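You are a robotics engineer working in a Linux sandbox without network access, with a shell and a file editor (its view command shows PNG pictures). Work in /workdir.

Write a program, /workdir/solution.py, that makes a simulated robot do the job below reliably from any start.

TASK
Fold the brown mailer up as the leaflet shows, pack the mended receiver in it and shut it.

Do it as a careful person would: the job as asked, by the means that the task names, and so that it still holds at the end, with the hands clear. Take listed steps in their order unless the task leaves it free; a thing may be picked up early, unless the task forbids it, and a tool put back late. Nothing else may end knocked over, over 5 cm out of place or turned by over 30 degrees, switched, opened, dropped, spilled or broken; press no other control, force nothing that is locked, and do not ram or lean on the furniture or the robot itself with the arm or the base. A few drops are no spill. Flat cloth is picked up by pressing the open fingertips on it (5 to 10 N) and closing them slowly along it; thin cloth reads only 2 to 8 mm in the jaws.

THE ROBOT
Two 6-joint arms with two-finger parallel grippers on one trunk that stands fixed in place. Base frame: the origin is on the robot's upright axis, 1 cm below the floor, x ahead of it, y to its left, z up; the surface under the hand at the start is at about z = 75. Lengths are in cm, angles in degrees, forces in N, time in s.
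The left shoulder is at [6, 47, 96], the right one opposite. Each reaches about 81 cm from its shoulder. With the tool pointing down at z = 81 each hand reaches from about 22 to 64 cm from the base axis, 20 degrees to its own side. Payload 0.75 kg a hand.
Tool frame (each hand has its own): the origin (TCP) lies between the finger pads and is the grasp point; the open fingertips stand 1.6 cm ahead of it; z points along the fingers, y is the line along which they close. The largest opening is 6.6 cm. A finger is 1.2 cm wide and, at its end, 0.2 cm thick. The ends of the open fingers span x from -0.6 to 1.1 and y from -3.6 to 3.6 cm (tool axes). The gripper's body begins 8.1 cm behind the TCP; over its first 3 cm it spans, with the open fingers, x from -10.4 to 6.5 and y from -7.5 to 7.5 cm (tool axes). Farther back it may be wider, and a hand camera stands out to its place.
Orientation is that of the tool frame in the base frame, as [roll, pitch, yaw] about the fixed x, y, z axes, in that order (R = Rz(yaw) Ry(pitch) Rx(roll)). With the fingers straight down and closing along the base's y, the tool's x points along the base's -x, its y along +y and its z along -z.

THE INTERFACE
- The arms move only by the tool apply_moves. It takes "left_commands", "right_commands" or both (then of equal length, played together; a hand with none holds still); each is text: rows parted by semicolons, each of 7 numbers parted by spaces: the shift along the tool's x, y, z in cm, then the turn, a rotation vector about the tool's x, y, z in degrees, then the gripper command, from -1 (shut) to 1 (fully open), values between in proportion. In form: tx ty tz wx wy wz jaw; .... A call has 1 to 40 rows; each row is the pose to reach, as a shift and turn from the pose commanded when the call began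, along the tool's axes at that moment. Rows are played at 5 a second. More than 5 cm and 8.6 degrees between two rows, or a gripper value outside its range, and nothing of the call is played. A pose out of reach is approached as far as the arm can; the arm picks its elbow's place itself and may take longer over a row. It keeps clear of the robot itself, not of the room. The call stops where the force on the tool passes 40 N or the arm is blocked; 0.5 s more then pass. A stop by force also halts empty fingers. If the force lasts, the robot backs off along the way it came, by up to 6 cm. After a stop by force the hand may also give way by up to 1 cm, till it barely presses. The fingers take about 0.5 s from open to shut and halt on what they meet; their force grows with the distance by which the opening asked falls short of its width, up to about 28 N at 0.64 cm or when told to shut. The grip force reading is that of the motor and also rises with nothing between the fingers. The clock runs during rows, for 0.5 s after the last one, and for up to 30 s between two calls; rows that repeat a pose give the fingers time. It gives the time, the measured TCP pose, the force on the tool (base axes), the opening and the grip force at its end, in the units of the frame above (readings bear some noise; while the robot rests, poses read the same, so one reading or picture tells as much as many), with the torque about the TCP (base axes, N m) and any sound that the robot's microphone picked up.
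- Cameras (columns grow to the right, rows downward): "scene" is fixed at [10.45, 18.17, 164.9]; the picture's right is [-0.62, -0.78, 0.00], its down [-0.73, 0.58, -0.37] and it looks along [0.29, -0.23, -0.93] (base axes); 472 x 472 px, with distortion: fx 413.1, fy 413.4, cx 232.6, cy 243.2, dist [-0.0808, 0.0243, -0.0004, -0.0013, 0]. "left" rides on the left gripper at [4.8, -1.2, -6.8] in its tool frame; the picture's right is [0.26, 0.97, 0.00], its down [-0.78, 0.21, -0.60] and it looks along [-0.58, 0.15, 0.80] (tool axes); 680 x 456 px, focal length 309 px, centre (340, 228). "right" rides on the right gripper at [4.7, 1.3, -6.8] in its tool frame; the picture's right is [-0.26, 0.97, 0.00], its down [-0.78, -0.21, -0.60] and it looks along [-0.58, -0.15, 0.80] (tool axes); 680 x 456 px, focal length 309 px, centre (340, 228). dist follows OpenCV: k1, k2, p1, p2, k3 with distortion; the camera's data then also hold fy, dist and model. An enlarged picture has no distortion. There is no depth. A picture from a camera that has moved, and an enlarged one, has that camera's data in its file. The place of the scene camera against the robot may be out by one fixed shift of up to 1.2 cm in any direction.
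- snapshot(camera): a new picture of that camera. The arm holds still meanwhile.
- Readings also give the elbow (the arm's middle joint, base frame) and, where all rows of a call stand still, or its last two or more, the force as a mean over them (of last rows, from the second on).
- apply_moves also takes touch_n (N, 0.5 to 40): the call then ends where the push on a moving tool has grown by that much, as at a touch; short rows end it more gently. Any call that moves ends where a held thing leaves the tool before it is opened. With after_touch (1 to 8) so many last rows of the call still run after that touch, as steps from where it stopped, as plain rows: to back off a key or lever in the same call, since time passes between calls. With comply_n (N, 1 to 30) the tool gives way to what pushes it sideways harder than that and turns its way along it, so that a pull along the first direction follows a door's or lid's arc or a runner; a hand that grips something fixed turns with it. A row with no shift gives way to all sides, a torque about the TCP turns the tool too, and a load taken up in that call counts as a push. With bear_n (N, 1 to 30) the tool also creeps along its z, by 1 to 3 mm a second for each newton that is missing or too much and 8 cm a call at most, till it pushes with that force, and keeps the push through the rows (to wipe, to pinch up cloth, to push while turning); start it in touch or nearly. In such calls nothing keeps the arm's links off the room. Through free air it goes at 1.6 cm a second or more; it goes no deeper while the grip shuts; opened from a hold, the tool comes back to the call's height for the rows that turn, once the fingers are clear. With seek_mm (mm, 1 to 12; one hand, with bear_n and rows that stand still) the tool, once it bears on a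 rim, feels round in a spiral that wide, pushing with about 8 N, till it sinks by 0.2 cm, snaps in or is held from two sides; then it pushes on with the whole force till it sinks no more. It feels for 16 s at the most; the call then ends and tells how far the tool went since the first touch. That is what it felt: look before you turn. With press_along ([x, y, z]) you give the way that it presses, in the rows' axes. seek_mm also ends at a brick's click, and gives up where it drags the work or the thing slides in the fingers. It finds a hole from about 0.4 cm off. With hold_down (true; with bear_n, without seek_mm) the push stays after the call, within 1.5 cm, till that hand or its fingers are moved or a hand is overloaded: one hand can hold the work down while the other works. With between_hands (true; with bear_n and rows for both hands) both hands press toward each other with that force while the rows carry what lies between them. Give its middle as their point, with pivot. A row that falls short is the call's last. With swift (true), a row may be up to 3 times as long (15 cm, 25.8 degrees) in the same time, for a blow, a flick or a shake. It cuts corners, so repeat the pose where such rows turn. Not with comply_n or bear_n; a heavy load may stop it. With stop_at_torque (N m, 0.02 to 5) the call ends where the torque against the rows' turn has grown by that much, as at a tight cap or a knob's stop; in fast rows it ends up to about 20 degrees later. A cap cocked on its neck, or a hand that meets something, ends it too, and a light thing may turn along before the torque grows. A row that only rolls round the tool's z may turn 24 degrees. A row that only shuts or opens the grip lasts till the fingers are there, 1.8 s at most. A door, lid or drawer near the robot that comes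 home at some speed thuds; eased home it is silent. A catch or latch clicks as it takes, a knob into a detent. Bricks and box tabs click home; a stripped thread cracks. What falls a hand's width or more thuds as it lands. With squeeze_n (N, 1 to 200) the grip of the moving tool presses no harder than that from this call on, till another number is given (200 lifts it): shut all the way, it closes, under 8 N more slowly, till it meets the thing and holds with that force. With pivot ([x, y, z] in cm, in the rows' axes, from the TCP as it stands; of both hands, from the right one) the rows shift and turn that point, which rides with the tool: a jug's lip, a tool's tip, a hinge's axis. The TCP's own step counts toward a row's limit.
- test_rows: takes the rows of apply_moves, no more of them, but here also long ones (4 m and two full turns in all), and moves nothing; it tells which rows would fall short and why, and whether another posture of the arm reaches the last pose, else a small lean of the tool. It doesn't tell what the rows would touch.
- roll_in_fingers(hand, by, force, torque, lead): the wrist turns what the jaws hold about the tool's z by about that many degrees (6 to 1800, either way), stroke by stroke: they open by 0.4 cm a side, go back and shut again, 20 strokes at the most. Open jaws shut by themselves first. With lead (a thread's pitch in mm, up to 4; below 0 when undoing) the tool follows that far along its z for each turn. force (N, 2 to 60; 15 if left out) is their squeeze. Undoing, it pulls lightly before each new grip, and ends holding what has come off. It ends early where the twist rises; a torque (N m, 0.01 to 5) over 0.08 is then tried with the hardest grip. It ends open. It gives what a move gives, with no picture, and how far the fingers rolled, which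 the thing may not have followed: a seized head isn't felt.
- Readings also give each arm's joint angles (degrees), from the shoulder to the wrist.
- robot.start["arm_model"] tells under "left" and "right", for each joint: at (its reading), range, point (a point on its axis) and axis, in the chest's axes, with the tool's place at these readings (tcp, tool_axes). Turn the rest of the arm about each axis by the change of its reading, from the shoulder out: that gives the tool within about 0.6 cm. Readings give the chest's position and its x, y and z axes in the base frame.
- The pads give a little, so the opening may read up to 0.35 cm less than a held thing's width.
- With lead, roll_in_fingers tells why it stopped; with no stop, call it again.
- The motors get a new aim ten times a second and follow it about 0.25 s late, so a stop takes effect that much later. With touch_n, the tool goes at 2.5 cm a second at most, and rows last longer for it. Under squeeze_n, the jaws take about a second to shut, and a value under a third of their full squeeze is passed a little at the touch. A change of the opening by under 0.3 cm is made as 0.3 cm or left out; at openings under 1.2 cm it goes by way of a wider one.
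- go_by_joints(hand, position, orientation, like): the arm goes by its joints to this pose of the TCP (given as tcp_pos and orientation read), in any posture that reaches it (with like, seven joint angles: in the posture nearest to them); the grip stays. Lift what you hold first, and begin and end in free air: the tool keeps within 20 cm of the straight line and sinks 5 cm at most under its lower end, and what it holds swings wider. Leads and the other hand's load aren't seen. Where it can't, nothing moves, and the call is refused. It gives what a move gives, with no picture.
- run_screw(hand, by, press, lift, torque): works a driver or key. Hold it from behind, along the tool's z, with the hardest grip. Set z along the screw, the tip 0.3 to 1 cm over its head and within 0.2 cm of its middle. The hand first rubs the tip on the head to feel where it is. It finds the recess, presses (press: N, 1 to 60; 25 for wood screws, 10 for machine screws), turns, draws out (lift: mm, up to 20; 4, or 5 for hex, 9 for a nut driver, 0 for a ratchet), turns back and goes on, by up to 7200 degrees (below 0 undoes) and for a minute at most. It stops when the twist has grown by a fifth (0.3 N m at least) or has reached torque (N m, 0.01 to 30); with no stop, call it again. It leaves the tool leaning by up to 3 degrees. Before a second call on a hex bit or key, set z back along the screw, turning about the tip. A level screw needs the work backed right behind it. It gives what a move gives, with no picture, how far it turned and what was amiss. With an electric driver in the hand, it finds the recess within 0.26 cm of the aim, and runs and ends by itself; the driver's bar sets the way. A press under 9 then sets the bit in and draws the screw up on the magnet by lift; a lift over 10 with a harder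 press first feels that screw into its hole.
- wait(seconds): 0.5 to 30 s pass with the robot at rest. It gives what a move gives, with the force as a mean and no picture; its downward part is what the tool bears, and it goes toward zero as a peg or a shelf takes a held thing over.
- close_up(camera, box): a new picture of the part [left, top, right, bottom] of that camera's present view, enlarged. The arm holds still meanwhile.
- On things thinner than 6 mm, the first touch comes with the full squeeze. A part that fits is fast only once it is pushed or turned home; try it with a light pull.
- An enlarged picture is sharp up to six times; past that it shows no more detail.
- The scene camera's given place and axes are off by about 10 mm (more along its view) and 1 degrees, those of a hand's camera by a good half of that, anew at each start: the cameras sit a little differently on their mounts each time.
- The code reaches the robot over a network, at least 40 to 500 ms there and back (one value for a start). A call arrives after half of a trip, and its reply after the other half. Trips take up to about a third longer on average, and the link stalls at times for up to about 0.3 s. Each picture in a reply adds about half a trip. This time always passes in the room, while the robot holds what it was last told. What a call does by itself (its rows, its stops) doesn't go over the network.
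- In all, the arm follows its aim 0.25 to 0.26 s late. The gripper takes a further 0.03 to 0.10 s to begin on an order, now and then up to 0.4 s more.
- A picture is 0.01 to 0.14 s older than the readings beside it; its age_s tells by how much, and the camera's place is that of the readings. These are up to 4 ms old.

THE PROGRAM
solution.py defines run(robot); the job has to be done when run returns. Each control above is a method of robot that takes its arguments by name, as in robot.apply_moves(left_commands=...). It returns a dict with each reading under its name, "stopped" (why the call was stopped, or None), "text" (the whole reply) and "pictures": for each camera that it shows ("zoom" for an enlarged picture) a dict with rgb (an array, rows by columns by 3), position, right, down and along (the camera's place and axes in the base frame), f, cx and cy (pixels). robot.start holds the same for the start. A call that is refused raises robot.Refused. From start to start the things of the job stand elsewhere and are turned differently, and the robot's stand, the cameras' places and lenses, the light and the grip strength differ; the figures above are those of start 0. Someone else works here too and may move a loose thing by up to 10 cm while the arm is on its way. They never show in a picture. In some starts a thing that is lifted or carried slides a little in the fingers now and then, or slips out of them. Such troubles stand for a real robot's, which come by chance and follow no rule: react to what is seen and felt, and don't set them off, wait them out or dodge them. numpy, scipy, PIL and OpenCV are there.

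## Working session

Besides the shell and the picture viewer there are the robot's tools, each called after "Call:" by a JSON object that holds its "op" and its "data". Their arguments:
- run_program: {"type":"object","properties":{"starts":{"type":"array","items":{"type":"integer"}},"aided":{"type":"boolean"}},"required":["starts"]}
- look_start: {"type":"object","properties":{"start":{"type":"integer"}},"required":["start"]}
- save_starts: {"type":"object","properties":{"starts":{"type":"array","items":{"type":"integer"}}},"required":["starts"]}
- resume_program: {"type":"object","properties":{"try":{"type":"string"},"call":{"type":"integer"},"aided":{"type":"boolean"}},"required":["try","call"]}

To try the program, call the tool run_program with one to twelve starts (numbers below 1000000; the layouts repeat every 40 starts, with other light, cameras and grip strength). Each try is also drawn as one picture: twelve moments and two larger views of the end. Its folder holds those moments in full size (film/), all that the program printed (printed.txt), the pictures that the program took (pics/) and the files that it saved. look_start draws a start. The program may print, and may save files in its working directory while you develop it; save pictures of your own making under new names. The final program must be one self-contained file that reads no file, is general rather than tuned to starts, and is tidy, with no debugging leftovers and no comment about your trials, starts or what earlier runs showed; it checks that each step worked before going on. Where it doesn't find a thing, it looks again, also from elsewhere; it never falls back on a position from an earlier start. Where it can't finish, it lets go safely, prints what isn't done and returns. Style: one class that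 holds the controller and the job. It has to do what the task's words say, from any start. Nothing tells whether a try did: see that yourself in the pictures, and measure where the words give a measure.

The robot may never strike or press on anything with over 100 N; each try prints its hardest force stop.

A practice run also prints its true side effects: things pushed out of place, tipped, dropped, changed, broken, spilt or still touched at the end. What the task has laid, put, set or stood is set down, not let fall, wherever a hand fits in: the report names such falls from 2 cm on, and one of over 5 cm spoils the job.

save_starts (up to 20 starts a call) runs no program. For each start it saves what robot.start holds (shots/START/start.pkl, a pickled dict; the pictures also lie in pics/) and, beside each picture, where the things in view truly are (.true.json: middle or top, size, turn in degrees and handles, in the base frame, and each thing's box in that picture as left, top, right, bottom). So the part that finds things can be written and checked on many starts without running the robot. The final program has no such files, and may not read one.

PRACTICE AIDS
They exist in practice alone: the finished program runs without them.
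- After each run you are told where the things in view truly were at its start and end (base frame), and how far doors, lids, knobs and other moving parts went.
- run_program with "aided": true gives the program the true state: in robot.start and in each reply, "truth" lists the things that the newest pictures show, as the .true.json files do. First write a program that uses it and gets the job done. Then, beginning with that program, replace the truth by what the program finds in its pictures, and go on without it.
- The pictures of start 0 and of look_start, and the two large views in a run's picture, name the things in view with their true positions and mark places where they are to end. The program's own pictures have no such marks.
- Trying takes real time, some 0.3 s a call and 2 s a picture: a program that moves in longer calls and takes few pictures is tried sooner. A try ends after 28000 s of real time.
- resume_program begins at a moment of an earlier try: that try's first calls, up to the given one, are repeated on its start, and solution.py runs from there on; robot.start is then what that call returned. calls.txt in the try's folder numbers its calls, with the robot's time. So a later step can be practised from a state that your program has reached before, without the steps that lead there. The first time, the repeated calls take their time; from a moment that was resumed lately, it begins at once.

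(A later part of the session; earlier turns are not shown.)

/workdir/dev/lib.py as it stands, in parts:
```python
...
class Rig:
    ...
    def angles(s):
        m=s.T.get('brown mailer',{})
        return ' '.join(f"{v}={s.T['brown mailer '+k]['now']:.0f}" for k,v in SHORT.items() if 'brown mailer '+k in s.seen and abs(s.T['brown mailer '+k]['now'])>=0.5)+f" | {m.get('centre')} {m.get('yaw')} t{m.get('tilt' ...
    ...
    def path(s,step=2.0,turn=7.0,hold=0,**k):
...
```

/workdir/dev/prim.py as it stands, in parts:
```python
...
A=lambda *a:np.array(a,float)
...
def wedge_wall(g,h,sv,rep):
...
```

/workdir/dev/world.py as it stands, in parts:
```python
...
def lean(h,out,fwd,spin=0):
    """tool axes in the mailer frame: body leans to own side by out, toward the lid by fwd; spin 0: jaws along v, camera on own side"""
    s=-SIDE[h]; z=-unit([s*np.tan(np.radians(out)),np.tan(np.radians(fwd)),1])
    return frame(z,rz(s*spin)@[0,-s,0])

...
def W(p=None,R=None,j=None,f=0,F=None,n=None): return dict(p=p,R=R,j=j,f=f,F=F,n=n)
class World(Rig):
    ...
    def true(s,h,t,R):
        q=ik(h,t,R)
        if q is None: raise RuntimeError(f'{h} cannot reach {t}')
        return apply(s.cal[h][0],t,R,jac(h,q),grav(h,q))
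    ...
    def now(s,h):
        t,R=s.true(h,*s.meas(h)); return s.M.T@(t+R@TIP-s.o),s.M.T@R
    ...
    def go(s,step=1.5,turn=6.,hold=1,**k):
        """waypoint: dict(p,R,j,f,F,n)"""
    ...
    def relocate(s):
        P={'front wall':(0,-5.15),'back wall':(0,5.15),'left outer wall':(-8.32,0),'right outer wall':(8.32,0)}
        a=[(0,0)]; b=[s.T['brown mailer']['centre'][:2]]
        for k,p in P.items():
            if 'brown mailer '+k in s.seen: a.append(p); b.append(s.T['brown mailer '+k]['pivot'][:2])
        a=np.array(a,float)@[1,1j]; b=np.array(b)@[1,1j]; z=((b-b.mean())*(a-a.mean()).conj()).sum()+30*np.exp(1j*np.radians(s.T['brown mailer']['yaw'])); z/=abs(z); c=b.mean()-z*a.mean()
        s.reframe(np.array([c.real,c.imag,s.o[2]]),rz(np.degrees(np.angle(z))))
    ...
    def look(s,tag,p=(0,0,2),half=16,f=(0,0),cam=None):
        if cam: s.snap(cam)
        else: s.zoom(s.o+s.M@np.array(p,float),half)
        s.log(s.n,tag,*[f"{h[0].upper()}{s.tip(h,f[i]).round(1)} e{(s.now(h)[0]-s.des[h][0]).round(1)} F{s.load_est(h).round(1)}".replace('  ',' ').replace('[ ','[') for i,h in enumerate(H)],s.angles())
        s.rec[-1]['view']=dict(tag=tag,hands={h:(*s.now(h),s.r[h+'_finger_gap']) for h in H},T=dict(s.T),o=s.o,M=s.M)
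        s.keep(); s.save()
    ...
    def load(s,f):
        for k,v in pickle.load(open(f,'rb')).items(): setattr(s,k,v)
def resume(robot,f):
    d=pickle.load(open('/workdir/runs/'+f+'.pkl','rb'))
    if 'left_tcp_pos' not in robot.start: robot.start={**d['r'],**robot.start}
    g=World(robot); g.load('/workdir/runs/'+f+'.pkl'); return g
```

```bash
cd /workdir && cat dev/world.py && cat dev/kin.py
```

```text
from lib import *
from kin import *
from vis import *
import box
np.set_printoptions(precision=2,suppress=True,linewidth=200)
CAM=lambda m:np.column_stack([m['right'],m['down'],m['along']])
def calibrate(h,shots,o,M,log=print):
    mx=fit_mount(h,[p['rgb'] for p,_ in shots])[0]; mc=moved(nominal_cam(h),mx); D=[]
    for p,r in shots:
        t=np.array(r[h+'_tcp_pos']); R=Rot.from_euler('xyz',r[h+'_orientation'],degrees=True).as_matrix(); q=q6(r,h)
        p=dict(p,position=t+R@mc['position'],**{k:R@mc[k] for k in('right','down','along')})
        f=fit_cam(p,o,M,t)
        if f is None or f[1]<100 or f[2]>.4: continue
        m=moved(p,f[0],t); D.append((q,t,R,m['position'],CAM(m),jac(h,q),grav(h,q)))
    def f(x):
        out=[]
        for q,t,R,mp,mR,J,g in D:
            t2,R2=apply(x,t,R,J,g)
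            out+=[*(t2+R2@mc['position']-mp)/.06,*Rot.from_matrix(R2@CAM(mc)@mR.T).as_rotvec(degrees=True)/.15]
        return np.r_[out,x/np.r_[[1.]*6,[.15]*3,[.5]*3,[.3]*6]]
    x=least_squares(f,np.zeros(18)).x
    log(h,len(D),x,(f(x)[:-18].reshape(-1,6)*np.r_[[.06]*3,[.15]*3]).std(0))
    return x,mc
def apply(x,t,R,J,g):
    d=J@np.radians(x[:6]+x[12:18]*g); Rt=Rot.from_rotvec(d[3:]).as_matrix()@R
    return t+d[:3]+Rt@x[6:9],Rt@Rot.from_rotvec(x[9:12],degrees=True).as_matrix()
def lean(h,out,fwd,spin=0):
    """tool axes in the mailer frame: body leans to own side by out, toward the lid by fwd; spin 0: jaws along v, camera on own side"""
    s=-SIDE[h]; z=-unit([s*np.tan(np.radians(out)),np.tan(np.radians(fwd)),1])
    return frame(z,rz(s*spin)@[0,-s,0])

TIP=np.array([.28,0,1.6])
SAG=np.array([0,.16,.12,.7,.7,0]); W0=np.array([.15,.3,.25,.17,.2,.17]); W1=np.array([0,.08,.09,0,0,0])
COMP=np.degrees(1/np.array([43,265,227,78,37,10.4]))
def W(p=None,R=None,j=None,f=0,F=None,n=None): return dict(p=p,R=R,j=j,f=f,F=F,n=n)
class World(Rig):
    """poses are fingertip poses in the mailer frame"""
    def setup(s,cal,o=None,M=None):
        s.cal=cal; s.o,s.M=s.truth_frame() if o is None else (o,M); s.des={}; s.F={h:np.zeros(3) for h in H}; s.sg={}; s.qd={}
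        for h in H:
            s.sync(h,[38,30*SIDE[h],95],rz(-90)@lean(h,20,0)); s.des[h]=s.now(h); s.sg[h]=np.zeros(6); s.qd[h]=q6(s.r,h)
    def true(s,h,t,R):
        q=ik(h,t,R)
        if q is None: raise RuntimeError(f'{h} cannot reach {t}')
        return apply(s.cal[h][0],t,R,jac(h,q),grav(h,q))
    def read(s,h,t,R):
        a,A=t,R
        for _ in range(2): b,B=s.true(h,a,A); a=a+t-b; A=R@B.T@A
        return a,A
    def now(s,h):
        t,R=s.true(h,*s.meas(h)); return s.M.T@(t+R@TIP-s.o),s.M.T@R
    def tip(s,h,f=0):
        p,R=s.now(h); return p+R[:,1]*f*s.r[h+'_finger_gap']/2
    def go(s,step=1.5,turn=6.,hold=1,**k):
        """waypoint: dict(p,R,j,f,F,n)"""
        ways={h:k.pop(h) for h in H if h in k}
        ways={h:[w] if isinstance(w,dict) else w for h,w in ways.items()}
        rows={h:[] for h in ways}; cur={h:(*s.des[h],s.jaw[h],s.F[h]) for h in ways}
        for i in range(max(len(w) for w in ways.values())):
            tg={}; n=1
            for h,w in ways.items():
                t=w[min(i,len(w)-1)]
                p,R,j,F=(cur[h][j] if t.get(c) is None else np.asarray(t[c],float) for j,c in enumerate('pRjF'))
                if t.get('f'): p=p-R[:,1]*t['f']*(j+1)*1.65
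                tg[h]=(p,R,j,F*np.ones(3))
                n=max(n,t.get('n') or 1,int(np.ceil(np.linalg.norm(p-cur[h][0])/step-1e-6)),int(np.ceil(np.degrees(Rot.from_matrix(cur[h][1].T@R).magnitude())/turn-1e-6)),int(np.ceil(np.linalg.norm(F-cur[h][3])/3)),int(np.ceil(abs(j-cur[h][2])/.5)))
            far=max(np.linalg.norm(tg[h][0]-cur[h][0]) for h in ways)/n
            for h in ways:
                w=Rot.from_matrix(cur[h][1].T@tg[h][1]).as_rotvec()
                for j in [*range(1,n),*([n-.45,n-.2,n-.07] if far>.9 and i==max(len(w) for w in ways.values())-1 else []),n]:
                    f=j/n; m=lambda i:cur[h][i]*(1-f)+tg[h][i]*f
                    rows[h].append((m(0),cur[h][1]@Rot.from_rotvec(w*f).as_matrix(),float(np.clip(m(2),-1,1)),m(3)))
            cur=tg
        out={}; N=len(next(iter(rows.values())))
        c=min(box.clearance({h:(*rows[h][i][:2],(rows[h][i][2]+1)*3.3) if h in rows else (*s.des[h],(s.jaw[h]+1)*3.3) for h in H}) for i in range(N-1,-1,-4))
        if c[0]<.6: s.log('  clearance',s.n+1,round(c[0],1),c[1])
        for h in rows:
            out[h]=[]; warned=False
            for p,R,j,F in rows[h]+[rows[h][-1]]*hold:
                Rw=s.M@R; q=ik(h,*s.read(h,s.o+s.M@p-Rw@TIP,Rw)); g=grav(h,q); Fw=s.M@F/100
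                if (q[4]<8 or abs(q[5])>170) and not warned: s.log('  wrist',h,p,q); warned=True
                s.sg[h]=np.clip(s.sg[h]+(q-s.qd[h])/.05,-1,1); s.qd[h]=q
                out[h].append((*fk(h,q-SAG*g+s.sg[h]*(W0+W1*abs(g))+COMP*(jac(h,q).T@np.r_[Fw,np.cross(Rw@TIP,Fw)])),j))
            s.des[h]=cur[h][:2]; s.F[h]=cur[h][3]
        return s.play(out,**k)
    def reframe(s,o,M):
        for h in H: s.des[h]=(M.T@(s.o+s.M@s.des[h][0]-o),M.T@s.M@s.des[h][1]); s.F[h]=M.T@s.M@s.F[h]
        s.o,s.M=o,M
    def relocate(s):
        P={'front wall':(0,-5.15),'back wall':(0,5.15),'left outer wall':(-8.32,0),'right outer wall':(8.32,0)}
        a=[(0,0)]; b=[s.T['brown mailer']['centre'][:2]]
        for k,p in P.items():
            if 'brown mailer '+k in s.seen: a.append(p); b.append(s.T['brown mailer '+k]['pivot'][:2])
        a=np.array(a,float)@[1,1j]; b=np.array(b)@[1,1j]; z=((b-b.mean())*(a-a.mean()).conj()).sum()+30*np.exp(1j*np.radians(s.T['brown mailer']['yaw'])); z/=abs(z); c=b.mean()-z*a.mean()
        s.reframe(np.array([c.real,c.imag,s.o[2]]),rz(np.degrees(np.angle(z))))
    def load_est(s,h):
        """force the tip exerts, from the joints' deflection"""
        q=ik(h,*s.meas(h)); g=grav(h,q); e=ik(h,*s.cmd[h])+SAG*g-q; J=jac(h,q); w=W0+W1*abs(g)
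        A=COMP[:,None]*(J[:3].T+np.cross(J[3:].T,s.meas(h)[1]@TIP))/100
        return s.M.T@np.linalg.lstsq(A/w[:,None],e/w-s.sg[h],rcond=None)[0]
    def look(s,tag,p=(0,0,2),half=16,f=(0,0),cam=None):
        if cam: s.snap(cam)
        else: s.zoom(s.o+s.M@np.array(p,float),half)
        s.log(s.n,tag,*[f"{h[0].upper()}{s.tip(h,f[i]).round(1)} e{(s.now(h)[0]-s.des[h][0]).round(1)} F{s.load_est(h).round(1)}".replace('  ',' ').replace('[ ','[') for i,h in enumerate(H)],s.angles())
        s.rec[-1]['view']=dict(tag=tag,hands={h:(*s.now(h),s.r[h+'_finger_gap']) for h in H},T=dict(s.T),o=s.o,M=s.M)
        s.keep(); s.save()
    def keep(s):
        pickle.dump({k:getattr(s,k) for k in('cmd','jaw','cal','o','M','n','T','des','sg','qd','r','F')},open(f'state{s.n}.pkl','wb'))
    def load(s,f):
        for k,v in pickle.load(open(f,'rb')).items(): setattr(s,k,v)
def resume(robot,f):
    d=pickle.load(open('/workdir/runs/'+f+'.pkl','rb'))
    if 'left_tcp_pos' not in robot.start: robot.start={**d['r'],**robot.start}
    g=World(robot); g.load('/workdir/runs/'+f+'.pkl'); return g
import numpy as np
from scipy.spatial.transform import Rotation as Rot
SIDE={'left':1,'right':-1}
def Rz(a): c,s=np.cos(a),np.sin(a); return np.array([[c,-s,0],[s,c,0],[0,0,1.]])
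def Ry(a): c,s=np.cos(a),np.sin(a); return np.array([[c,0,s],[0,1.,0],[-s,0,c]])
def q6(r,h): return np.array(r[h+'_joint angles'])[[0,1,3,4,5,6]]
def fk(h,q,full=False):
    s=-SIDE[h]; a=np.radians(q); p0=np.array([6,-47*s,96.])
    R0=Rz(s*a[0]); R1=R0@Ry(a[1]); p1=p0+R1@[5.955,0,30]; R2=R1@Ry(a[2]); p2=p1+R2[:,2]*30
    R3=R2@Rz(s*a[3]); R4=R3@Ry(a[4]); R5=R4@Rz(s*a[5]); p=p2+R5[:,2]*19.97
    if full: return p,R5,np.array([p0,p0,p1,p2,p2,p2]),np.array([R0[:,2]*s,R1[:,1],R2[:,1],R2[:,2]*s,R3[:,1],R4[:,2]*s])
    return p,R5
def ik(h,p,R,flip=False):
    s=-SIDE[h]; w=p-R[:,2]*19.97-[6,-47*s,96.]; y=np.arctan2(w[1],w[0]); r=np.hypot(w[0],w[1]); d=np.hypot(r,w[2]); L=np.hypot(30,5.955); b=np.arctan2(5.955,30)
    c=(d*d-L*L-900)/(60*L)
    if abs(c)>1: return None
    e=np.arccos(c); a1=np.arctan2(r,w[2])-np.arctan2(30*np.sin(e),L+30*np.cos(e))-b; a2=e+b
    W=(Rz(y)@Ry(a1+a2)).T@R; f=-1 if flip else 1
    a4=f*np.arccos(np.clip(W[2,2],-1,1)); a3=np.arctan2(f*W[1,2],f*W[0,2]); a5=np.arctan2(f*W[2,1],-f*W[2,0])
    return np.degrees([s*y,a1,a2,s*a3,a4,s*a5])
def jac(h,q):
    p,R,P,A=fk(h,q,True); return np.vstack([np.cross(A,p-P).T,A.T])
def grav(h,q):
    """gravity torque about each joint, N m (rough masses)"""
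    p,R,P,A=fk(h,q,True)
    ms=[(0.79,P[1]+(P[2]-P[1])*.69,1),(0.32,P[2]+(P[3]-P[2])*.45,2),(0.41,P[2]+(P[3]-P[2])*.86,3),(0.12,P[3]+R[:,2]*4.7,4),(0.6,P[3]+R[:,2]*10.5-R[:,0]*1.5,5)]
    t=np.zeros(6)
    for m,c,k in ms: t[:k+1]+=(np.cross(c-P[:k+1],[0,0,-.0981*m])*A[:k+1]).sum(1)
    return t
```

```bash
cd /workdir && cat dev/prim.py && cat dev/box.py && cat solution.py && cat show
```

```text
from world import *
Z=np.array([0,0,1.]); U=np.array([1.,0,0]); V=np.array([0,1.,0])
A=lambda *a:np.array(a,float)
def radial(d,a): return np.cos(np.radians(a))*d+np.sin(np.radians(a))*Z
def ang(g,k): return g.T['brown mailer '+{b:a for a,b in SHORT.items()}[k]]['now']
def begin(robot):
    g=World(robot); g.setup(pickle.load(open('/workdir/dev/cal21.pkl','rb')),np.array([37.2,6.4,74.12]),rz(-94.8)); return g
def hold(g,h,u,v,R,F=14,j=1):
    g.go(**{h:[W(A(u,v,7),R,j,F=0),W(A(u,v,1))]},step=3); g.go(**{h:[W(A(u,v,.4)),W(F=-F*Z)]},step=.3)
def free(g,h,z=8):
    p=g.des[h][0]; g.go(**{h:[W(F=0),W(A(p[0],p[1],z))]},step=2)
def test(g,**k):
    a={}
    for h,(p,R,j) in k.items():
        Rw=g.M@R; t,Q=g.read(h,g.o+g.M@p-Rw@TIP,Rw); p0,R0=g.cmd[h]
        a[h+'_commands']=' '.join(f'{v:.4f}' for v in [*(R0.T@(t-p0)),*Rot.from_matrix(R0.T@Q).as_rotvec(degrees=True),j])
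    return g.call('test_rows',**a)['text']
S={'left':-1,'right':1}
OTHER={'left':'right','right':'left'}
def drag(g,x,y,yaw,u=12,v=0):
    P={h:A(S[h]*u,v,.3) for h in H}
    g.go(**{h:[W(P[h]+7*Z,lean(h,25,0),-1,F=0),W(P[h]+.8*Z)] for h in H},step=3)
    g.go(**{h:[W(P[h]),W(F=-8*Z)] for h in H},step=.3)
    P={h:A(*g.now(h)[0][:2],.3) for h in H}
    g.reframe(A(x,y,g.o[2]),rz(yaw)); e={h:P[h]-g.des[h][0] for h in H}
    g.go(**{h:W(P[h],lean(h,25,0),F=-8*Z+2.5*unit(e[h])) for h in H},step=.8)
    for i in range(3):
        e={h:(P[h]-g.now(h)[0])*[1,1,0] for h in H}; g.log('drag',e)
        if max(np.linalg.norm(x) for x in e.values())<.5: break
        g.go(**{h:W(g.des[h][0]+e[h]) for h in H},step=.3)
    g.go(**{h:[W(A(*g.now(h)[0][:2],.3),F=-5*Z),W(F=0),W(g.now(h)[0]+1.5*Z,n=2),W(P[h]+7*Z)] for h in H})
def edge_lift(g,h,c,d,L,R,J,f,top,push=7.5,down=13,rep=None,turn=None):
    """c: hinge point in line with the push, d: outward, L: distance of the edge"""
    o=OTHER[h]
    g.go(**{h:[W(c+(L+.5)*d+6*Z,R,J,f,0),W(c+(L+.5)*d+1*Z,R,J,f)]},step=3)
    g.go(**{h:[W(c+(L+.4)*d,R,J,f),W(F=-3*Z)]},step=.3); rep and rep('planted')
    g.go(**{h:[W(c+L*d,R,J,f,-2*d-3*Z),W(F=-push*d-2*Z)],o:[W(F=-down*Z+2*d),W(F=-down*Z+push*d)]},step=.2); rep and rep('pushed')
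    for a in [5,*range(10,top+1,10)]:
        r=radial(d,a); Q=R if turn is None else rv(np.cross(d,Z),turn(a))@R
        g.go(**{h:W(c+L*r,Q,J,f,-push*r),o:W(F=-down*Z+(push-1.5)*d*np.cos(np.radians(a)))},step=.25,hold=0); rep and rep(a)
def pinch_lift(g,h,c,d,L,R,top,down=15,N=6,span=6.05,drop=.16):
    """c: hinge point (z 0.15), d: outward, L: distance of the edge, R: upright tool"""
    ax=np.cross(d,Z); P=c+(L-span)*d+.15*Z
    def at(a,F,gap=None,dz=0,less=0):
        e=c+L*radial(d,a)-drop*radial(d,a+90)-P; t=np.degrees(np.arctan2(e[2],e@d)); gap=gap or np.linalg.norm(e)
        return W(P+unit(e)*gap/2+dz*Z,rv(ax,t)@R,(gap-less)/3.3-1,F=-F*Z)
    g.go(**{h:[at(0,0,6.6,5),at(0,0,6.6,1)]},step=3)
    for i in range(4):
        g.go(**{h:[at(0,0,6.6),at(0,down,6.6)]},step=.3)
        g.go(**{h:at(0,down,less=.8)},hold=4,squeeze_n=N); gap=g.r[h+'_finger_gap']; grip=g.r[h+'_grip_force']
        g.go(**{h:[at(a,down,less=span-gap+.6) for a in range(10,top+1,10)]},turn=4.5,hold=0)
        ok=g.r[h+'_grip_force']>1.5; g.log(' pinch',gap,grip,g.r[h+'_finger_gap'],g.r[h+'_grip_force'],g.angles())
        g.go(**{h:[at(top,3,6.6),at(top,0,6.6,1.5),at(0,0,6.6,4)]},squeeze_n=200); g.log('  free',g.angles())
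        if ok: return True
        g.snap(h); g.relocate(); g.go(**{h:at(0,0,6.6,1)})

def wedge_wall(g,h,sv,rep):
    s=S[h]; o=OTHER[h]; d=sv*V; c=A(0,5.15*sv,.15); R=lean(h,55,0)
    def at(a,u,r=4.2,R=R,off=.45): return W(c+s*u*U+r*radial(d,a)-off*radial(d,a+90),R,-1)
    hold(g,o,-2*s,-1*sv,lean(o,50,0),10,-1)
    g.go(**{h:[W(A(s*15,9.2*sv,7),R,-1),W(A(s*13.6,9.0*sv,1.5))]},step=3)
    g.go(**{h:[W(A(s*13.2,9.0*sv,.55))]},step=.4); rep('low')
    g.go(**{h:[W(A(s*10,9.1*sv,.6))]},step=.4); rep('in')
    g.go(**{h:[W(A(s*7.7,9.2*sv,.7))]},step=.4); rep('under'); g.look('under')
    for a,u in ((30,7.5),(45,7.2),(60,7),(75,6.7),(90,6.5),(105,6.3),(120,6.3),(135,6.3)):
        g.go(**{h:at(a,u)},step=.5,hold=0); rep(a)
    g.look('135')
    g.go(**{o:[W(F=0),W(g.des[o][0]+A(-2*s,0,1)),W(A(-16*s,0,3))]},step=2); rep('unheld')
    for a in (150,160,170):
        g.go(**{h:at(a,6.3,R=lean(h,45,0))},step=.5,hold=0); rep(a)
    g.look('170')
    g.go(**{h:[at(a,6.3) for a in (150,130,110,90,70)]},step=.8); rep('rel')
    g.go(**{h:[at(60,16),W(A(s*18,7*sv,9))]},step=2); g.look('done'); g.relocate()
import numpy as np
from lib import rv,rz
from scipy.spatial import ConvexHull
def sym(h): return h+[(-u,v) for u,v in h[::-1] if u!=0]
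def mir(h): return h+[(u,-v) for u,v in h[::-1]]
EAR=[(7.99,5.45),(12.25,5.45),(12.68,5.9),(12.68,8.65),(10.2,10.1),(7.99,10.25)]
WING=[(7.21,10.65),(7.9,10.8),(8.6,11.15),(9.25,11.65),(10.15,12.65),(11.0,13.95),(11.57,15.0),(11.57,18.25),(7.21,19.85)]
PAN={'base':(None,None,None,sym([(8.32,-5.15),(8.32,5.15)])),
 'FW':('base',(0,-5.15),(-1,0),sym([(0,-9.35),(.55,-9.5),(.95,-9.9),(1.12,-10.45),(8,-10.45),(8,-5.15)])),
 'BW':('base',(0,5.15),(1,0),sym([(8,5.15),(8,10.46)])),
 'LID':('BW',(0,10.46),(1,0),sym([(7.25,10.46),(7.25,20.4)])),
 'tk':('LID',(0,20.4),(1,0),sym([(6.75,20.4),(6.75,22.95),(6.58,23.8),(6.1,24.5),(5.39,24.98),(4.5,25.15)]))}
for s,l,L in ((1,'r','R'),(-1,'l','L')):
    m=lambda P:[(s*u,v) for u,v in P][::s]
    PAN[l+'fe']=('FW',(7.99*s,0),(0,-s),m([(u,-v) for u,v in EAR[::-1]])); PAN[l+'be']=('BW',(7.99*s,0),(0,-s),m(EAR)); PAN[l+'w']=('LID',(7.21*s,0),(0,-s),m(WING))
    PAN[L+'O']=('base',(8.32*s,0),(0,-s),m(mir([(8.32,-5.15),(8.85,-5.32),(13.63,-5.32)])))
    PAN[L+'T']=(L+'O',(13.63*s,0),(0,-s),m(mir([(13.63,-4.9),(14.31,-4.87)])))
    PAN[L+'I']=(L+'T',(14.31*s,0),(0,-s),m(mir([(14.31,-4.87),(19.33,-4.57),(19.33,-1.15),(19.63,-.8)])))
def frames(ang):
    F={'base':(np.eye(3),np.zeros(3))}
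    for n,(par,pv,ax,_) in PAN.items():
        if par:
            R=rv([*ax,0],ang.get(n,0)); c=np.array([*pv,.15]); A,t=F[par]; F[n]=(A@R,t+A@(c-R@c))
    return F
def polys(ang,z=.15):
    return {n:np.column_stack([PAN[n][3],np.full(len(PAN[n][3]),z)])@R.T+t for n,(R,t) in frames(ang).items()}
def bx(x,y,z): return np.array([(a,b,c) for a in x for b in y for c in z],float)
def hand_parts(h,gap):
    """convex parts in tool axes, origin at the fingertips"""
    f=np.vstack([bx((-.2,.78),(0,.21),(1.6,)),bx((-2.0,1.85),(.46,2.3),(-3.6,)),bx((-2.65,2.7),(.6,2.6),(-5,)),bx((-2,2),(.65,2.6),(-7.6,))])+[0,gap/2,0]
    cy=-1.4 if h=='left' else 1.4
    P=[f,f*[1,-1,1],bx((-3.2,2),(-7.5,7.5),(-8.1,-10.8)),bx((4.2,6.5),(cy-1.1,cy+1.1),(-7,-9.4)),bx((-11,-5.5),(-2.4,2.4),(-10.5,-15)),bx((-3,3),(-3,3),(-10.8,-22))]
    return [p-[.28,0,1.6] for p in P]
import functools
@functools.lru_cache(None)
def hulls(h,gap):
    out=[]
    for P in hand_parts(h,gap):
        C=ConvexHull(P); E={tuple(sorted((t[i],t[i-1]))) for t in C.simplices for i in range(3)}
        out.append((np.vstack([np.linspace(P[a],P[b],int(np.linalg.norm(P[a]-P[b])/.7)+2) for a,b in E]),np.unique(C.equations.round(4),axis=0)))
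    return out
NAMES=['f+','f-','rail','cam','dummy','body']
def inside(Q,h,p,R,gap):
    q=(Q-p)@R; return min(((q@e[:,:3].T+e[:,3]).max(1).min(),NAMES[i]) for i,(_,e) in enumerate(hulls(h,round(gap*2)/2)))
def clearance(hands):
    out=[]
    for h,o in (('left','right'),('right','left')):
        p,R,gap=hands[h]
        for i,(P,_) in enumerate(hulls(h,round(gap*2)/2)):
            Q=P@R.T+p; d,n=inside(Q,o,*hands[o]); out.append((d,f'{h} {NAMES[i]}/{n}'))
            if i>1: out.append((Q[:,2].min(),f'{h} {NAMES[i]}/table'))
    return min(out)
import sys; sys.path.insert(0,'/workdir/dev')
from prim import *
def run(robot):
    g=resume(robot,'020_start21/state10'); g.go(left=W(A(-20,0,14))); g.look('start'); g.relocate()
    def rep(t): g.log(t,g.now('right')[0],g.now('right')[0]-g.des['right'][0],g.angles())
    pinch_lift(g,'right',A(9.0,5.15,.15),V,5.05,lean('right',0,0),60); g.look('BW'); g.relocate()
    g.go(right=W(A(16,7,8),lean('right',30,0),-1),step=3)
    wedge_wall(g,'right',1,rep)
#!/bin/bash
# show [cols] [width] [run] : log + montage of the latest run
R=${3:-$(ls -d runs/* | sort -V | tail -1)}; echo $R; cut -c1-330 $R/log.txt; tail -5 $R/printed.txt
python3 tmp/mont.py tmp/a.png ${1:-5} ${2:-320} $(ls $R/pics/*.png | grep -v '/000_')
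```

```bash
cd /workdir && cat dev/vis.py dev/draw.py dev/ana.py; cat tmp/mont.py; ls tmp | head -100
```

```text
import numpy as np, cv2
from scipy.spatial.transform import Rotation as Rot
from scipy.optimize import least_squares
from scipy.ndimage import map_coordinates
from lib import project,unit,rz
HALF=[(0,-9.35),(0.55,-9.5),(0.95,-9.9),(1.12,-10.45),(8.0,-10.45),(8.0,-10.25),(10.2,-10.1),(12.68,-8.65),(12.68,-5.9),(12.25,-5.45),(12.25,-5.32),(13.63,-5.32),(13.63,-4.9),(19.33,-4.57),(19.33,-1.15),(19.63,-0.8),(19.63,0.8),(19.33,1.15),(19.33,4.57),(13.63,4.9),(13.63,5.32),(12.25,5.32),(12.25,5.45),(12.68,5.9),(12.68,8.65),(10.2,10.1),(8.0,10.25),(8.0,10.46),(7.25,10.46),(7.25,10.65),(7.9,10.8),(8.6,11.15),(9.25,11.65),(10.15,12.65),(11.0,13.95),(11.57,15.0),(11.57,18.25),(7.25,19.85),(7.25,20.4),(6.75,20.4),(6.75,22.95),(6.58,23.8),(6.1,24.5),(5.39,24.98),(4.5,25.15),(0,25.15)]
OUT=np.array(HALF+[(-u,v) for u,v in HALF[-2:0:-1]])
def samples(poly,step=0.5,minlen=0.6):
    P=[];N=[]
    for a,b in zip(poly,np.roll(poly,-1,0)):
        L=np.linalg.norm(b-a)
        if L<minlen: continue
        n=max(1,int(L/step)); d=(b-a)/L
        for t in (np.arange(n)+.5)/n: P.append(a+(b-a)*t); N.append([d[1],-d[0]])
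    return np.array(P),np.array(N)
def moved(pic,x,about=None):
    R=Rot.from_rotvec(x[3:6],degrees=True).as_matrix(); q=dict(pic)
    c=pic['position'] if about is None else about
    q['position']=c+R@(pic['position']-c)+x[:3]
    for k in('right','down','along'): q[k]=R@pic[k]
    return q
def maps(pic):
    f=cv2.GaussianBlur(pic['rgb'].astype(np.float32),(0,0),0.7)
    return f[...,0]-f[...,2], f.max(2)
def find_edges(pic,P,N,reach,mp):
    warm,val=mp
    a=project(pic,P); T=np.cross([0,0,1.],N); t=project(pic,P+T*.05)-a; t/=np.linalg.norm(t,axis=1)[:,None]
    n=np.column_stack([t[:,1],-t[:,0]]); n*=np.sign(((project(pic,P+N*.05)-a)*n).sum(1))[:,None]
    s=np.arange(-reach-3,reach+3.1,0.5); q=a[:,None]+s[None,:,None]*n[:,None]-0.5
    w=map_coordinates(warm,[q[...,1],q[...,0]],order=1,cval=np.nan); v=map_coordinates(val,[q[...,1],q[...,0]],order=1,cval=0)
    g=np.nan_to_num(w[:,4:-8]-w[:,8:-4]); vin=v[:,:-12]; vout=v[:,12:]
    ok=(vout>0.3*vin)&(np.nan_to_num(w[:,:-12])>0.12*vin)&(np.nan_to_num(w[:,12:],nan=999)<0.5*np.nan_to_num(w[:,:-12])*vout/(vin+1))
    sc=g*ok/(1+(s[6:-6]/reach)**2); k=sc.argmax(1); i=np.arange(len(k))
    good=(sc[i,k]>8)&(k>0)&(k<g.shape[1]-1)&((P-pic['position'])@pic['along']>2)
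    k=np.clip(k,1,g.shape[1]-2); den=g[i,k-1]-2*g[i,k]+g[i,k+1]
    d=s[6:-6][k]+np.clip(0.25*(g[i,k-1]-g[i,k+1])/np.minimum(den,-1e-3),-.5,.5)
    return a+d[:,None]*n,n,good
def fit_cam(pic,o,M,about=None,x0=None):
    P2,N2=samples(OUT); P=o+np.column_stack([P2,np.full(len(P2),.3)])@M.T; N=np.column_stack([N2,np.zeros(len(N2))])@M.T
    mp=maps(pic); x=np.zeros(6) if x0 is None else x0
    for reach in (40,30,20,12,8,5,3,3):
        e,n,g=find_edges(moved(pic,x,about),P,N,reach,mp)
        if g.sum()<15: return None
        f=lambda x:np.r_[((project(moved(pic,x,about),P[g])-e[g])*n[g]).sum(1),x*np.r_[[.5]*3,[.1]*3]*reach/6]
        x=least_squares(f,x,loss='cauchy',f_scale=reach/5).x
    r=f(x)[:-6]
    return x,g.sum(),np.median(abs(r)),(P2[g],N2[g],r)

FING=np.array([[1.427,4.804,-1.51],[.776,3.514,1.6],[.776,3.3,1.6],[-.204,3.3,1.6],[-1.27,3.582,-1.51]])
def nominal_cam(h):
    s=1 if h=='left' else -1
    al=unit([-.5764,.153*s,.8027]); ri=np.array([.256*s,.9667,0]); ri=unit(ri-al*(ri@al))
    return dict(position=np.array([4.77,-1.28*s,-6.78]),right=ri,down=np.cross(al,ri),along=al,f=308.8,cx=340.,cy=228.)
def finger_samples(F):
    P=[];T=[]
    for sg in (1,-1):
        G=F*[1,sg,1]
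        for a,b,n in ((0,1,14),(2,3,10),(3,4,14)):
            for t in np.linspace(.1,.9,n): P.append(G[a]+(G[b]-G[a])*t); T.append((G[b]-G[a])*sg)
    return np.array(P),np.array(T)
def finger_edges(cam,val,F,shift=None,reach=6):
    P,T=finger_samples(F); a=project(cam,P); t=project(cam,P+T*.01)-a; t/=np.linalg.norm(t,axis=1)[:,None]; n=np.column_stack([-t[:,1],t[:,0]])
    at=lambda q:map_coordinates(val,[q[...,1]-.5,q[...,0]-.5],order=1,mode='nearest')
    if shift:
        S=np.stack(np.meshgrid(np.arange(-shift,shift+1,2),np.arange(-shift,shift+1,2)),-1).reshape(-1,1,2); k=len(a)//2
        for sl in (slice(0,k),slice(k,None)):
            sc=np.clip(at(a[sl]+S+3*n[sl])-at(a[sl]+S-3*n[sl]),-.6,.6).sum(1); a[sl]+=S[sc.argmax(),0]
    s=np.arange(-reach,reach+.1,.5); w=np.exp(at(a[:,None]+s[None,:,None]*n[:,None])); g=w[:,3:]-w[:,:-3]; k=g.argmax(1); i=np.arange(len(k))
    good=(k>0)&(k<g.shape[1]-1)&(g[i,k]>10); k=np.clip(k,1,g.shape[1]-2)
    d=s[k]+.75+np.clip(.25*(g[i,k-1]-g[i,k+1])/np.minimum(g[i,k-1]-2*g[i,k]+g[i,k+1],-1e-3),-.5,.5)
    return a+d[:,None]*n,n,good
def fit_mount(h,rgbs,F=None):
    F=FING if F is None else F
    val=np.log(np.max([cv2.GaussianBlur(r.astype(np.float32).mean(2),(0,0),.7) for r in rgbs],0)+8)
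    cam=nominal_cam(h); x=np.zeros(6); P,_=finger_samples(F)
    for sh,reach in ((70,6),(10,5),(0,4),(0,3)):
        e,n,g=finger_edges(moved(cam,x),val,F,sh,reach)
        f=lambda x:np.r_[((project(moved(cam,x),P[g])-e[g])*n[g]).sum(1),x*1.0]
        x=least_squares(f,x,loss='soft_l1').x
    return x,(e,n,g),np.median(abs(f(x)[:-6]))
import sys; sys.path.insert(0,'/workdir/dev')
from ana import *
from box import *
def render(ang,hands,eye,at=(0,0,5),half=14,S=300,pose=(np.eye(3),np.zeros(3)),tag='',nparts=4):
    d=-unit(eye); r=unit(np.cross(d,[0,1e-3,1])); u=np.cross(r,d); B=np.array([r,-u,d]); k=S/2/half
    im=np.full((S,S,3),150,np.float32); Z=np.full((S,S),1e9); X,Y=np.meshgrid(np.arange(S),np.arange(S))
    def face(P,col,edge=False):
        q=(P-at)@B.T; q[:,:2]=q[:,:2]*k+S/2
        nn=sum(np.cross(a,b) for a,b in zip(P-P[0],np.roll(P,-1,0)-P[0])); nn=unit(nn)
        n=sum(np.cross(a,b) for a,b in zip(q-q[0],np.roll(q,-1,0)-q[0]))
        m=np.zeros((S,S),np.uint8); pts=[(q[:,:2]*16).astype(np.int32)]; cv2.fillPoly(m,pts,1,8,4)
        if edge: cv2.polylines(m,pts,True,2,1,8,4)
        yy,xx=np.nonzero(m)
        z=np.clip(q[0,2]-(n[0]*(xx-q[0,0])+n[1]*(yy-q[0,1]))/(n[2]+1e-9),q[:,2].min(),q[:,2].max()); e=m[yy,xx]==2; z=z-e*.1
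        w=z<Z[yy,xx]; Z[yy[w],xx[w]]=z[w]; im[yy[w],xx[w]]=np.array(col)*(.6+.4*abs(nn@unit([.3,.5,.8])))*np.where(e[w],.3,1)[:,None]
    for n,P in polys(ang).items(): face(P@pose[0].T+pose[1],(90,220,160) if n[-1]=='e' and n!='base' else (110,170,225) if n[-1] not in 'Iwk' else (150,150,255),True)
    for h,(p,R,gap) in hands.items():
        for part in hand_parts(h,gap)[:nparts]:
            Q=part@R.T+p
            for t in ConvexHull(Q).simplices: face(Q[t],(130,70,60) if h=='left' else (60,60,120))
    im=im.astype(np.uint8); cv2.putText(im,tag,(3,14),0,.45,(0,0,0)); return im
def view(v,eye,**k):
    T=v['T']; ang={b:T['brown mailer '+a]['now'] for a,b in SHORT.items() if 'brown mailer '+a in T}; m=T['brown mailer']
    return render(ang,v['hands'],eye,pose=(v['M'].T@rz(m['yaw']),v['M'].T@(np.array(m['centre'])-[0,0,.15]-v['o'])),tag=v['tag'],**k)
if __name__=='__main__':
    run=sorted(glob.glob('/workdir/runs/*'),key=lambda s:int(s.split('/')[-1].split('_')[0]))[-1] if sys.argv[1]=='-' else sys.argv[1]
    V=[r['view'] for r in pickle.load(open(run+'/rec.pkl','rb')) if 'view' in r]
    V=eval('V['+sys.argv[2]+']'); eyes=[eval(a) for a in sys.argv[3:]]
    mont([view(v,e) for v in V for e in eyes],'/workdir/tmp/b.png',6)
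import sys; sys.path.insert(0,'/workdir/dev'); sys.path.insert(0,'/workdir/tmp')
from lib import *
from mont import mont
import glob,os
def load(f):
    p={k:(np.array(v) if isinstance(v,list) else v) for k,v in json.load(open(f[:-4]+'.json')).items()}
    p['rgb']=cv2.imread(f)[:,:,::-1].copy(); p['file']=f; return p
def pics(run):
    fs=[f for f in sorted(glob.glob(run+'/pics/*.png')) if not os.path.basename(f).startswith('000')]
    rec=[r for r in pickle.load(open(run+'/rec.pkl','rb')) if 'cam' in r]
    fs=fs[-len(rec):]
    return [dict(load(f),rec=r) for f,r in zip(fs,rec)]
def pose(r,h): return np.array(r[h+'_tcp_pos']),Rot.from_euler('xyz',r[h+'_orientation'],degrees=True).as_matrix()
def rect(pic,o,a,b,ra,rb,ppc,grid=1):
    A,B=np.meshgrid(np.arange(ra[0],ra[1],1/ppc),np.arange(rb[1],rb[0],-1/ppc))
    uv=project(pic,o+A.reshape(-1,1)*a+B.reshape(-1,1)*b).reshape(*A.shape,2).astype(np.float32)-0.5
    im=cv2.remap(pic['rgb'][:,:,::-1].copy(),uv[...,0],uv[...,1],cv2.INTER_CUBIC)
    if grid:
        o2=im.copy()
        for x in range(int(np.ceil(ra[0])),int(ra[1])+1,grid):
            X=int(round((x-ra[0])*ppc)); cv2.line(o2,(X,0),(X,9999),(0,255,0) if x%5 else (0,0,255)); cv2.putText(im,str(x),(X+2,12),0,.4,(255,255,255));cv2.putText(o2,str(x),(X+2,12),0,.4,(255,255,255))
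        for y in range(int(np.ceil(rb[0])),int(rb[1])+1,grid):
            Y=int(round((rb[1]-y)*ppc)); cv2.line(o2,(0,Y),(9999,Y),(0,255,0) if y%5 else (0,0,255)); cv2.putText(im,str(y),(2,Y-2),0,.4,(255,255,255));cv2.putText(o2,str(y),(2,Y-2),0,.4,(255,255,255))
        im=cv2.addWeighted(im,.7,o2,.3,0)
    return im
import sys,numpy as np,cv2
def mont(files,out,cols=4,w=None,label=True):
    ims=[cv2.imread(f) if isinstance(f,str) else f for f in files]
    if w: ims=[cv2.resize(i,(w,int(i.shape[0]*w/i.shape[1])),interpolation=cv2.INTER_AREA) for i in ims]
    H=max(i.shape[0] for i in ims);W=max(i.shape[1] for i in ims)
    rows=(len(ims)+cols-1)//cols
    M=np.zeros((rows*H,cols*W,3),np.uint8)
    for k,i in enumerate(ims):
        i=i.copy()
        if label and isinstance(files[k],str): cv2.putText(i,files[k].split('/')[-1][:-4],(3,14),0,0.5,(0,255,255),1)
        M[k//cols*H:k//cols*H+i.shape[0],k%cols*W:k%cols*W+i.shape[1]]=i
    cv2.imwrite(out,M)
if __name__=='__main__':
    mont(sys.argv[4:],sys.argv[1],int(sys.argv[2]),int(sys.argv[3]) or None)
a.png
a1.py
a10.py
a2.py
a3.py
a4.py
a5.py
a6.py
a7.py
a8.py
a9.py
b.png
flat.png
geo.py
m0.png
m12.png
m24.png
m36.png
mont.py
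summ.py
```

View /workdir/start0/pics/000_scene.png

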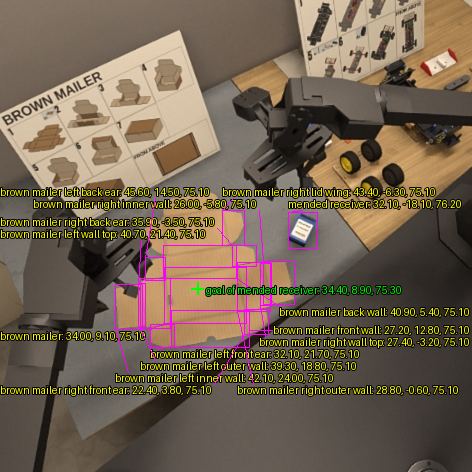

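```bash
cd /workdir && python3 - <<'E'
import json,glob
f=sorted(glob.glob('shots/21/pics/*scene*.true.json'))[0]
d=json.load(open(f))
d=d if isinstance(d,list) else d.get('things',d)
for t in d: print(json.dumps(t)[:420])
E
```

```text
{"name": "brown mailer", "centre": [37.2, 6.4, 74.3], "size": [16.6, 10.3, 0.3], "yaw": -95.0, "tilt": 0, "foot_top_z": [74.1, 74.4], "box": [131, 254, 229, 348]}
{"name": "mended receiver", "centre": [53.9, -18.9, 75.3], "size": [4.4, 6.8, 2.4], "yaw": -1.0, "tilt": 0, "foot_top_z": [74.1, 76.5], "box": [339, 238, 385, 278]}
{"name": "brown mailer inside", "top": [37.6, 6.4, 74.4], "size": [12.2, 7.6], "yaw": -95.0}
{"name": "brown mailer left front ear", "centre": [30.4, 17.2, 74.3], "handles": [[30.9, 18.9, 74.3]], "moves": "turns", "axis": [1.0, -0.08, 0.0], "pivot": [30.0, 15.0, 74.3], "now": -0.0, "shut_open": [90.0, 0.0], "box": [98, 298, 132, 334]}
{"name": "brown mailer left outer wall", "centre": [38.1, 17.4, 74.3], "moves": "turns", "axis": [1.0, -0.08, 0.0], "pivot": [37.9, 14.7, 74.3], "now": -0.0, "shut_open": [90.0, 0.0], "box": [103, 246, 160, 306]}
{"name": "brown mailer front wall", "centre": [29.4, 7.1, 74.3], "moves": "turns", "axis": [0.08, 1.0, 0.0], "pivot": [32.1, 6.8, 74.3], "now": 0.0, "shut_open": [90.0, 0.0], "box": [117, 307, 219, 376]}
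{"name": "brown mailer left wall top", "centre": [38.4, 20.3, 74.3], "moves": "turns", "axis": [1.0, -0.08, 0.0], "pivot": [38.3, 20.0, 74.3], "now": -0.0, "shut_open": [90.0, 0.0], "box": [102, 252, 127, 292]}
{"name": "brown mailer left inner wall", "centre": [38.6, 23.2, 74.3], "handles": [[38.8, 25.1, 74.3]], "moves": "turns", "axis": [1.0, -0.08, 0.0], "pivot": [38.4, 20.7, 74.3], "now": -0.0, "shut_open": [90.0, 0.0], "box": [77, 233, 124, 291]}
{"name": "brown mailer left back ear", "centre": [45.7, 15.9, 74.3], "handles": [[45.4, 17.7, 74.3]], "moves": "turns", "axis": [1.0, -0.08, 0.0], "pivot": [45.7, 13.7, 74.3], "now": 0.0, "shut_open": [90.0, 0.0], "box": [141, 227, 175, 254]}
{"name": "brown mailer back wall", "centre": [45.0, 5.7, 74.3], "moves": "turns", "axis": [-0.08, -1.0, 0.0], "pivot": [42.3, 6.0, 74.3], "now": -0.0, "shut_open": [90.0, 0.0], "box": [161, 230, 229, 269]}
{"name": "brown mailer right front ear", "centre": [28.7, -3.1, 74.3], "handles": [[28.9, -4.9, 74.3]], "moves": "turns", "axis": [-1.0, 0.08, 0.0], "pivot": [28.7, -0.9, 74.3], "now": -0.0, "shut_open": [90.0, 0.0], "box": [205, 348, 244, 380]}
{"name": "brown mailer right outer wall", "centre": [36.3, -4.6, 74.3], "moves": "turns", "axis": [-1.0, 0.08, 0.0], "pivot": [36.5, -1.9, 74.3], "now": -0.0, "shut_open": [90.0, 0.0], "box": [220, 324, 261, 361]}
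{"name": "brown mailer right inner wall", "centre": [35.8, -10.4, 74.3], "handles": [[35.6, -12.3, 74.3]], "moves": "turns", "axis": [-1.0, 0.08, 0.0], "pivot": [36.0, -7.9, 74.3], "now": -0.0, "shut_open": [90.0, 0.0], "box": [254, 337, 286, 372]}
{"name": "brown mailer right wall top", "centre": [36.0, -7.5, 74.3], "moves": "turns", "axis": [-1.0, 0.08, 0.0], "pivot": [36.0, -7.2, 74.3], "now": -0.0, "shut_open": [90.0, 0.0], "box": [252, 335, 266, 361]}
{"name": "brown mailer left lid wing", "centre": [53.4, 14.2, 74.3], "handles": [[54.6, 15.8, 74.3]], "moves": "turns", "axis": [1.0, -0.08, 0.0], "pivot": [53.0, 12.3, 74.3], "now": 0.0, "shut_open": [90.0, 0.0], "box": [169, 189, 202, 231]}
{"name": "brown mailer right back ear", "centre": [44.0, -4.4, 74.3], "handles": [[43.4, -6.1, 74.3]], "moves": "turns", "axis": [-1.0, 0.08, 0.0], "pivot": [44.4, -2.2, 74.3], "now": 0.0, "shut_open": [90.0, 0.0]}
```

```bash
cd /workdir && tail -3 runs/025_start21/log.txt | cut -c1-300; cat > solution.py <<'E'
import sys; sys.path.insert(0,'/workdir/dev')
from prim import *
def run(robot):
    g=resume(robot,'025_start21/state58'); g.look('start'); g.relocate()
    def rep(t): g.log(t,g.now('right')[0],g.now('right')[0]-g.des['right'][0],g.angles())
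    g.go(right=W(A(16,7,9),lean('right',30,0),-1),left=W(A(-16,0,9),lean('left',30,0),-1),step=3)
    wedge_wall(g,'right',1,rep)
E
```

```text
 pinch 6.02 8.5 5.75 7.7 FW=21 BW=9 rbe=-1 LT=10 LI=31 RI=10 lw=1 | [36.0, 0.6, 74.3] -93.0 t0
  free FW=21 BW=9 rbe=-1 LI=10 RI=10 lw=1 | [36.0, 0.5, 74.3] -93.0 t0
58 LI L[-16.5 -2.4  4.1] e[-0.1 0.1 -0.1] F[-0.8 -1.1 5.7] R[21.9 0.1 14.1] e[-0.1 0.1 0.1] F[-0.1 0.2 -2.1] FW=21 BW=9 rbe=-1 LI=10 RI=10 lw=1 | [36.0, 0.5, 74.3] -93.0 t0
```

Call:
{"op": "resume_program", "data": {"try": "025_start21", "call": 58, "aided": true}}

```text
start 21: the program ran to its end; ended at 165 s after 27 calls; force stops 0; side effects: none; picture: runs/029_start21/film.png
truly, at the start (base frame, cm): brown mailer middle [37.2, 6.4, 74.3], turned -95.0 degrees; mended receiver middle [53.9, -18.9, 75.3], turned -1.0 degrees; brown mailer inside top [37.6, 6.4, 74.4], turned -95.0 degrees; brown mailer left front ear middle [30.4, 17.2, 74.3], turned to -0.0 degrees (shut 90.0, open 0.0); brown mailer left outer wall middle [38.1, 17.4, 74.3], turned to -0.0 degrees (shut 90.0, open 0.0); brown mailer front wall middle [29.4, 7.1, 74.3], turned to 0.0 degrees (shut 90.0, open 0.0); brown mailer left wall top middle [38.4, 20.3, 74.3], turned to -0.0 degrees (shut 90.0, open 0.0); brown mailer left inner wall middle [38.6, 23.2, 74.3], turned to -0.0 degrees (shut 90.0, open 0.0); brown mailer left back ear middle [45.7, 15.9, 74.3], turned to 0.0 degrees (shut 90.0, open 0.0); brown mailer back wall middle [45.0, 5.7, 74.3], turned to -0.0 degrees (shut 90.0, open 0.0); brown mailer right front ear middle [28.7, -3.1, 74.3], turned to -0.0 degrees (shut 90.0, open 0.0); brown mailer right outer wall middle [36.3, -4.6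, 74.3], turned to -0.0 degrees (shut 90.0, open 0.0); brown mailer right inner wall middle [35.8, -10.4, 74.3], turned to -0.0 degrees (shut 90.0, open 0.0); brown mailer right wall top middle [36.0, -7.5, 74.3], turned to -0.0 degrees (shut 90.0, open 0.0); brown mailer left lid wing middle [53.4, 14.2, 74.3], turned to 0.0 degrees (shut 90.0, open 0.0); brown mailer right back ear middle [44.0, -4.4, 74.3], turned to 0.0 degrees (shut 90.0, open 0.0)
truly, at the end (base frame, cm): brown mailer middle [35.9, 0.7, 74.3], turned -93.0 degrees; mended receiver middle [53.9, -18.9, 75.3], turned -1.0 degrees; brown mailer inside top [36.3, 0.7, 74.4], turned -93.0 degrees; brown mailer left inner wall middle [36.7, 17.5, 74.7], turned to 9.8 degrees (shut 90.0, open 0.0); brown mailer left wall top middle [36.6, 14.7, 74.3], turned to 0.3 degrees (shut 90.0, open 0.0); brown mailer left outer wall middle [36.4, 11.7, 74.3], turned to 0.0 degrees (shut 90.0, open 0.0); brown mailer left back ear middle [44.0, 10.5, 74.8], turned to 0.0 degrees (shut 90.0, open 0.0); brown mailer left front ear middle [28.9, 11.2, 75.2], turned to 0.0 degrees (shut 90.0, open 0.0); brown mailer right inner wall middle [35.1, -16.1, 74.7], turned to 10.2 degrees (shut 90.0, open 0.0); brown mailer right wall top middle [35.3, -13.3, 74.3], turned to 0.2 degrees (shut 90.0, open 0.0); brown mailer right back ear middle [43.0, -9.9, 74.8], turned to 0.2 degrees (shut 90.0, open 0.0); brown mailer right outer wall middle [35.4, -10.3, 74.3], turned to 0.1 degrees (shut 90.0, open 0.0); brown mailer right lid wing middle [50.8, -9.1, 76.4], turned to 0.0 degrees (shut 90.0, open 0.0); brown mailer left lid wing middle [51.6, 9.1, 76.4], turned to 0.7 degrees (shut 90.0, open 0.0); brown mailer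 back wall middle [43.7, 0.3, 74.8], turned to 12.1 degrees (shut 90.0, open 0.0); brown mailer front wall middle [28.3, 1.0, 75.2], turned to 20.7 degrees (shut 90.0, open 0.0)
truly, parts that move: brown mailer left front ear turns from 90 (shut) to 0 (open) degrees: -0 at the start, -0 to -0 on the way, 0 at the end; brown mailer left outer wall turns from 90 (shut) to 0 (open) degrees: -0 at the start, -0 to -0 on the way, 0 at the end; brown mailer front wall turns from 90 (shut) to 0 (open) degrees: 0 at the start, 0 to 20.7 on the way, 20.7 at the end; brown mailer left wall top turns from 90 (shut) to 0 (open) degrees: -0 at the start, -0 to 0.3 on the way, 0.3 at the end; brown mailer left inner wall turns from 90 (shut) to 0 (open) degrees: -0 at the start, -0 to 9.8 on the way, 9.8 at the end; brown mailer left back ear turns from 90 (shut) to 0 (open) degrees: 0 at the start, 0 to 0 on the way, 0 at the end; brown mailer back wall turns from 90 (shut) to 0 (open) degrees: -0 at the start, -0 to 15.8 on the way, 12.1 at the end; brown mailer right front ear turns from 90 (shut) to 0 (open) degrees: -0 at the start, -0 to 0.2 on the way, 0.2 at the end
```

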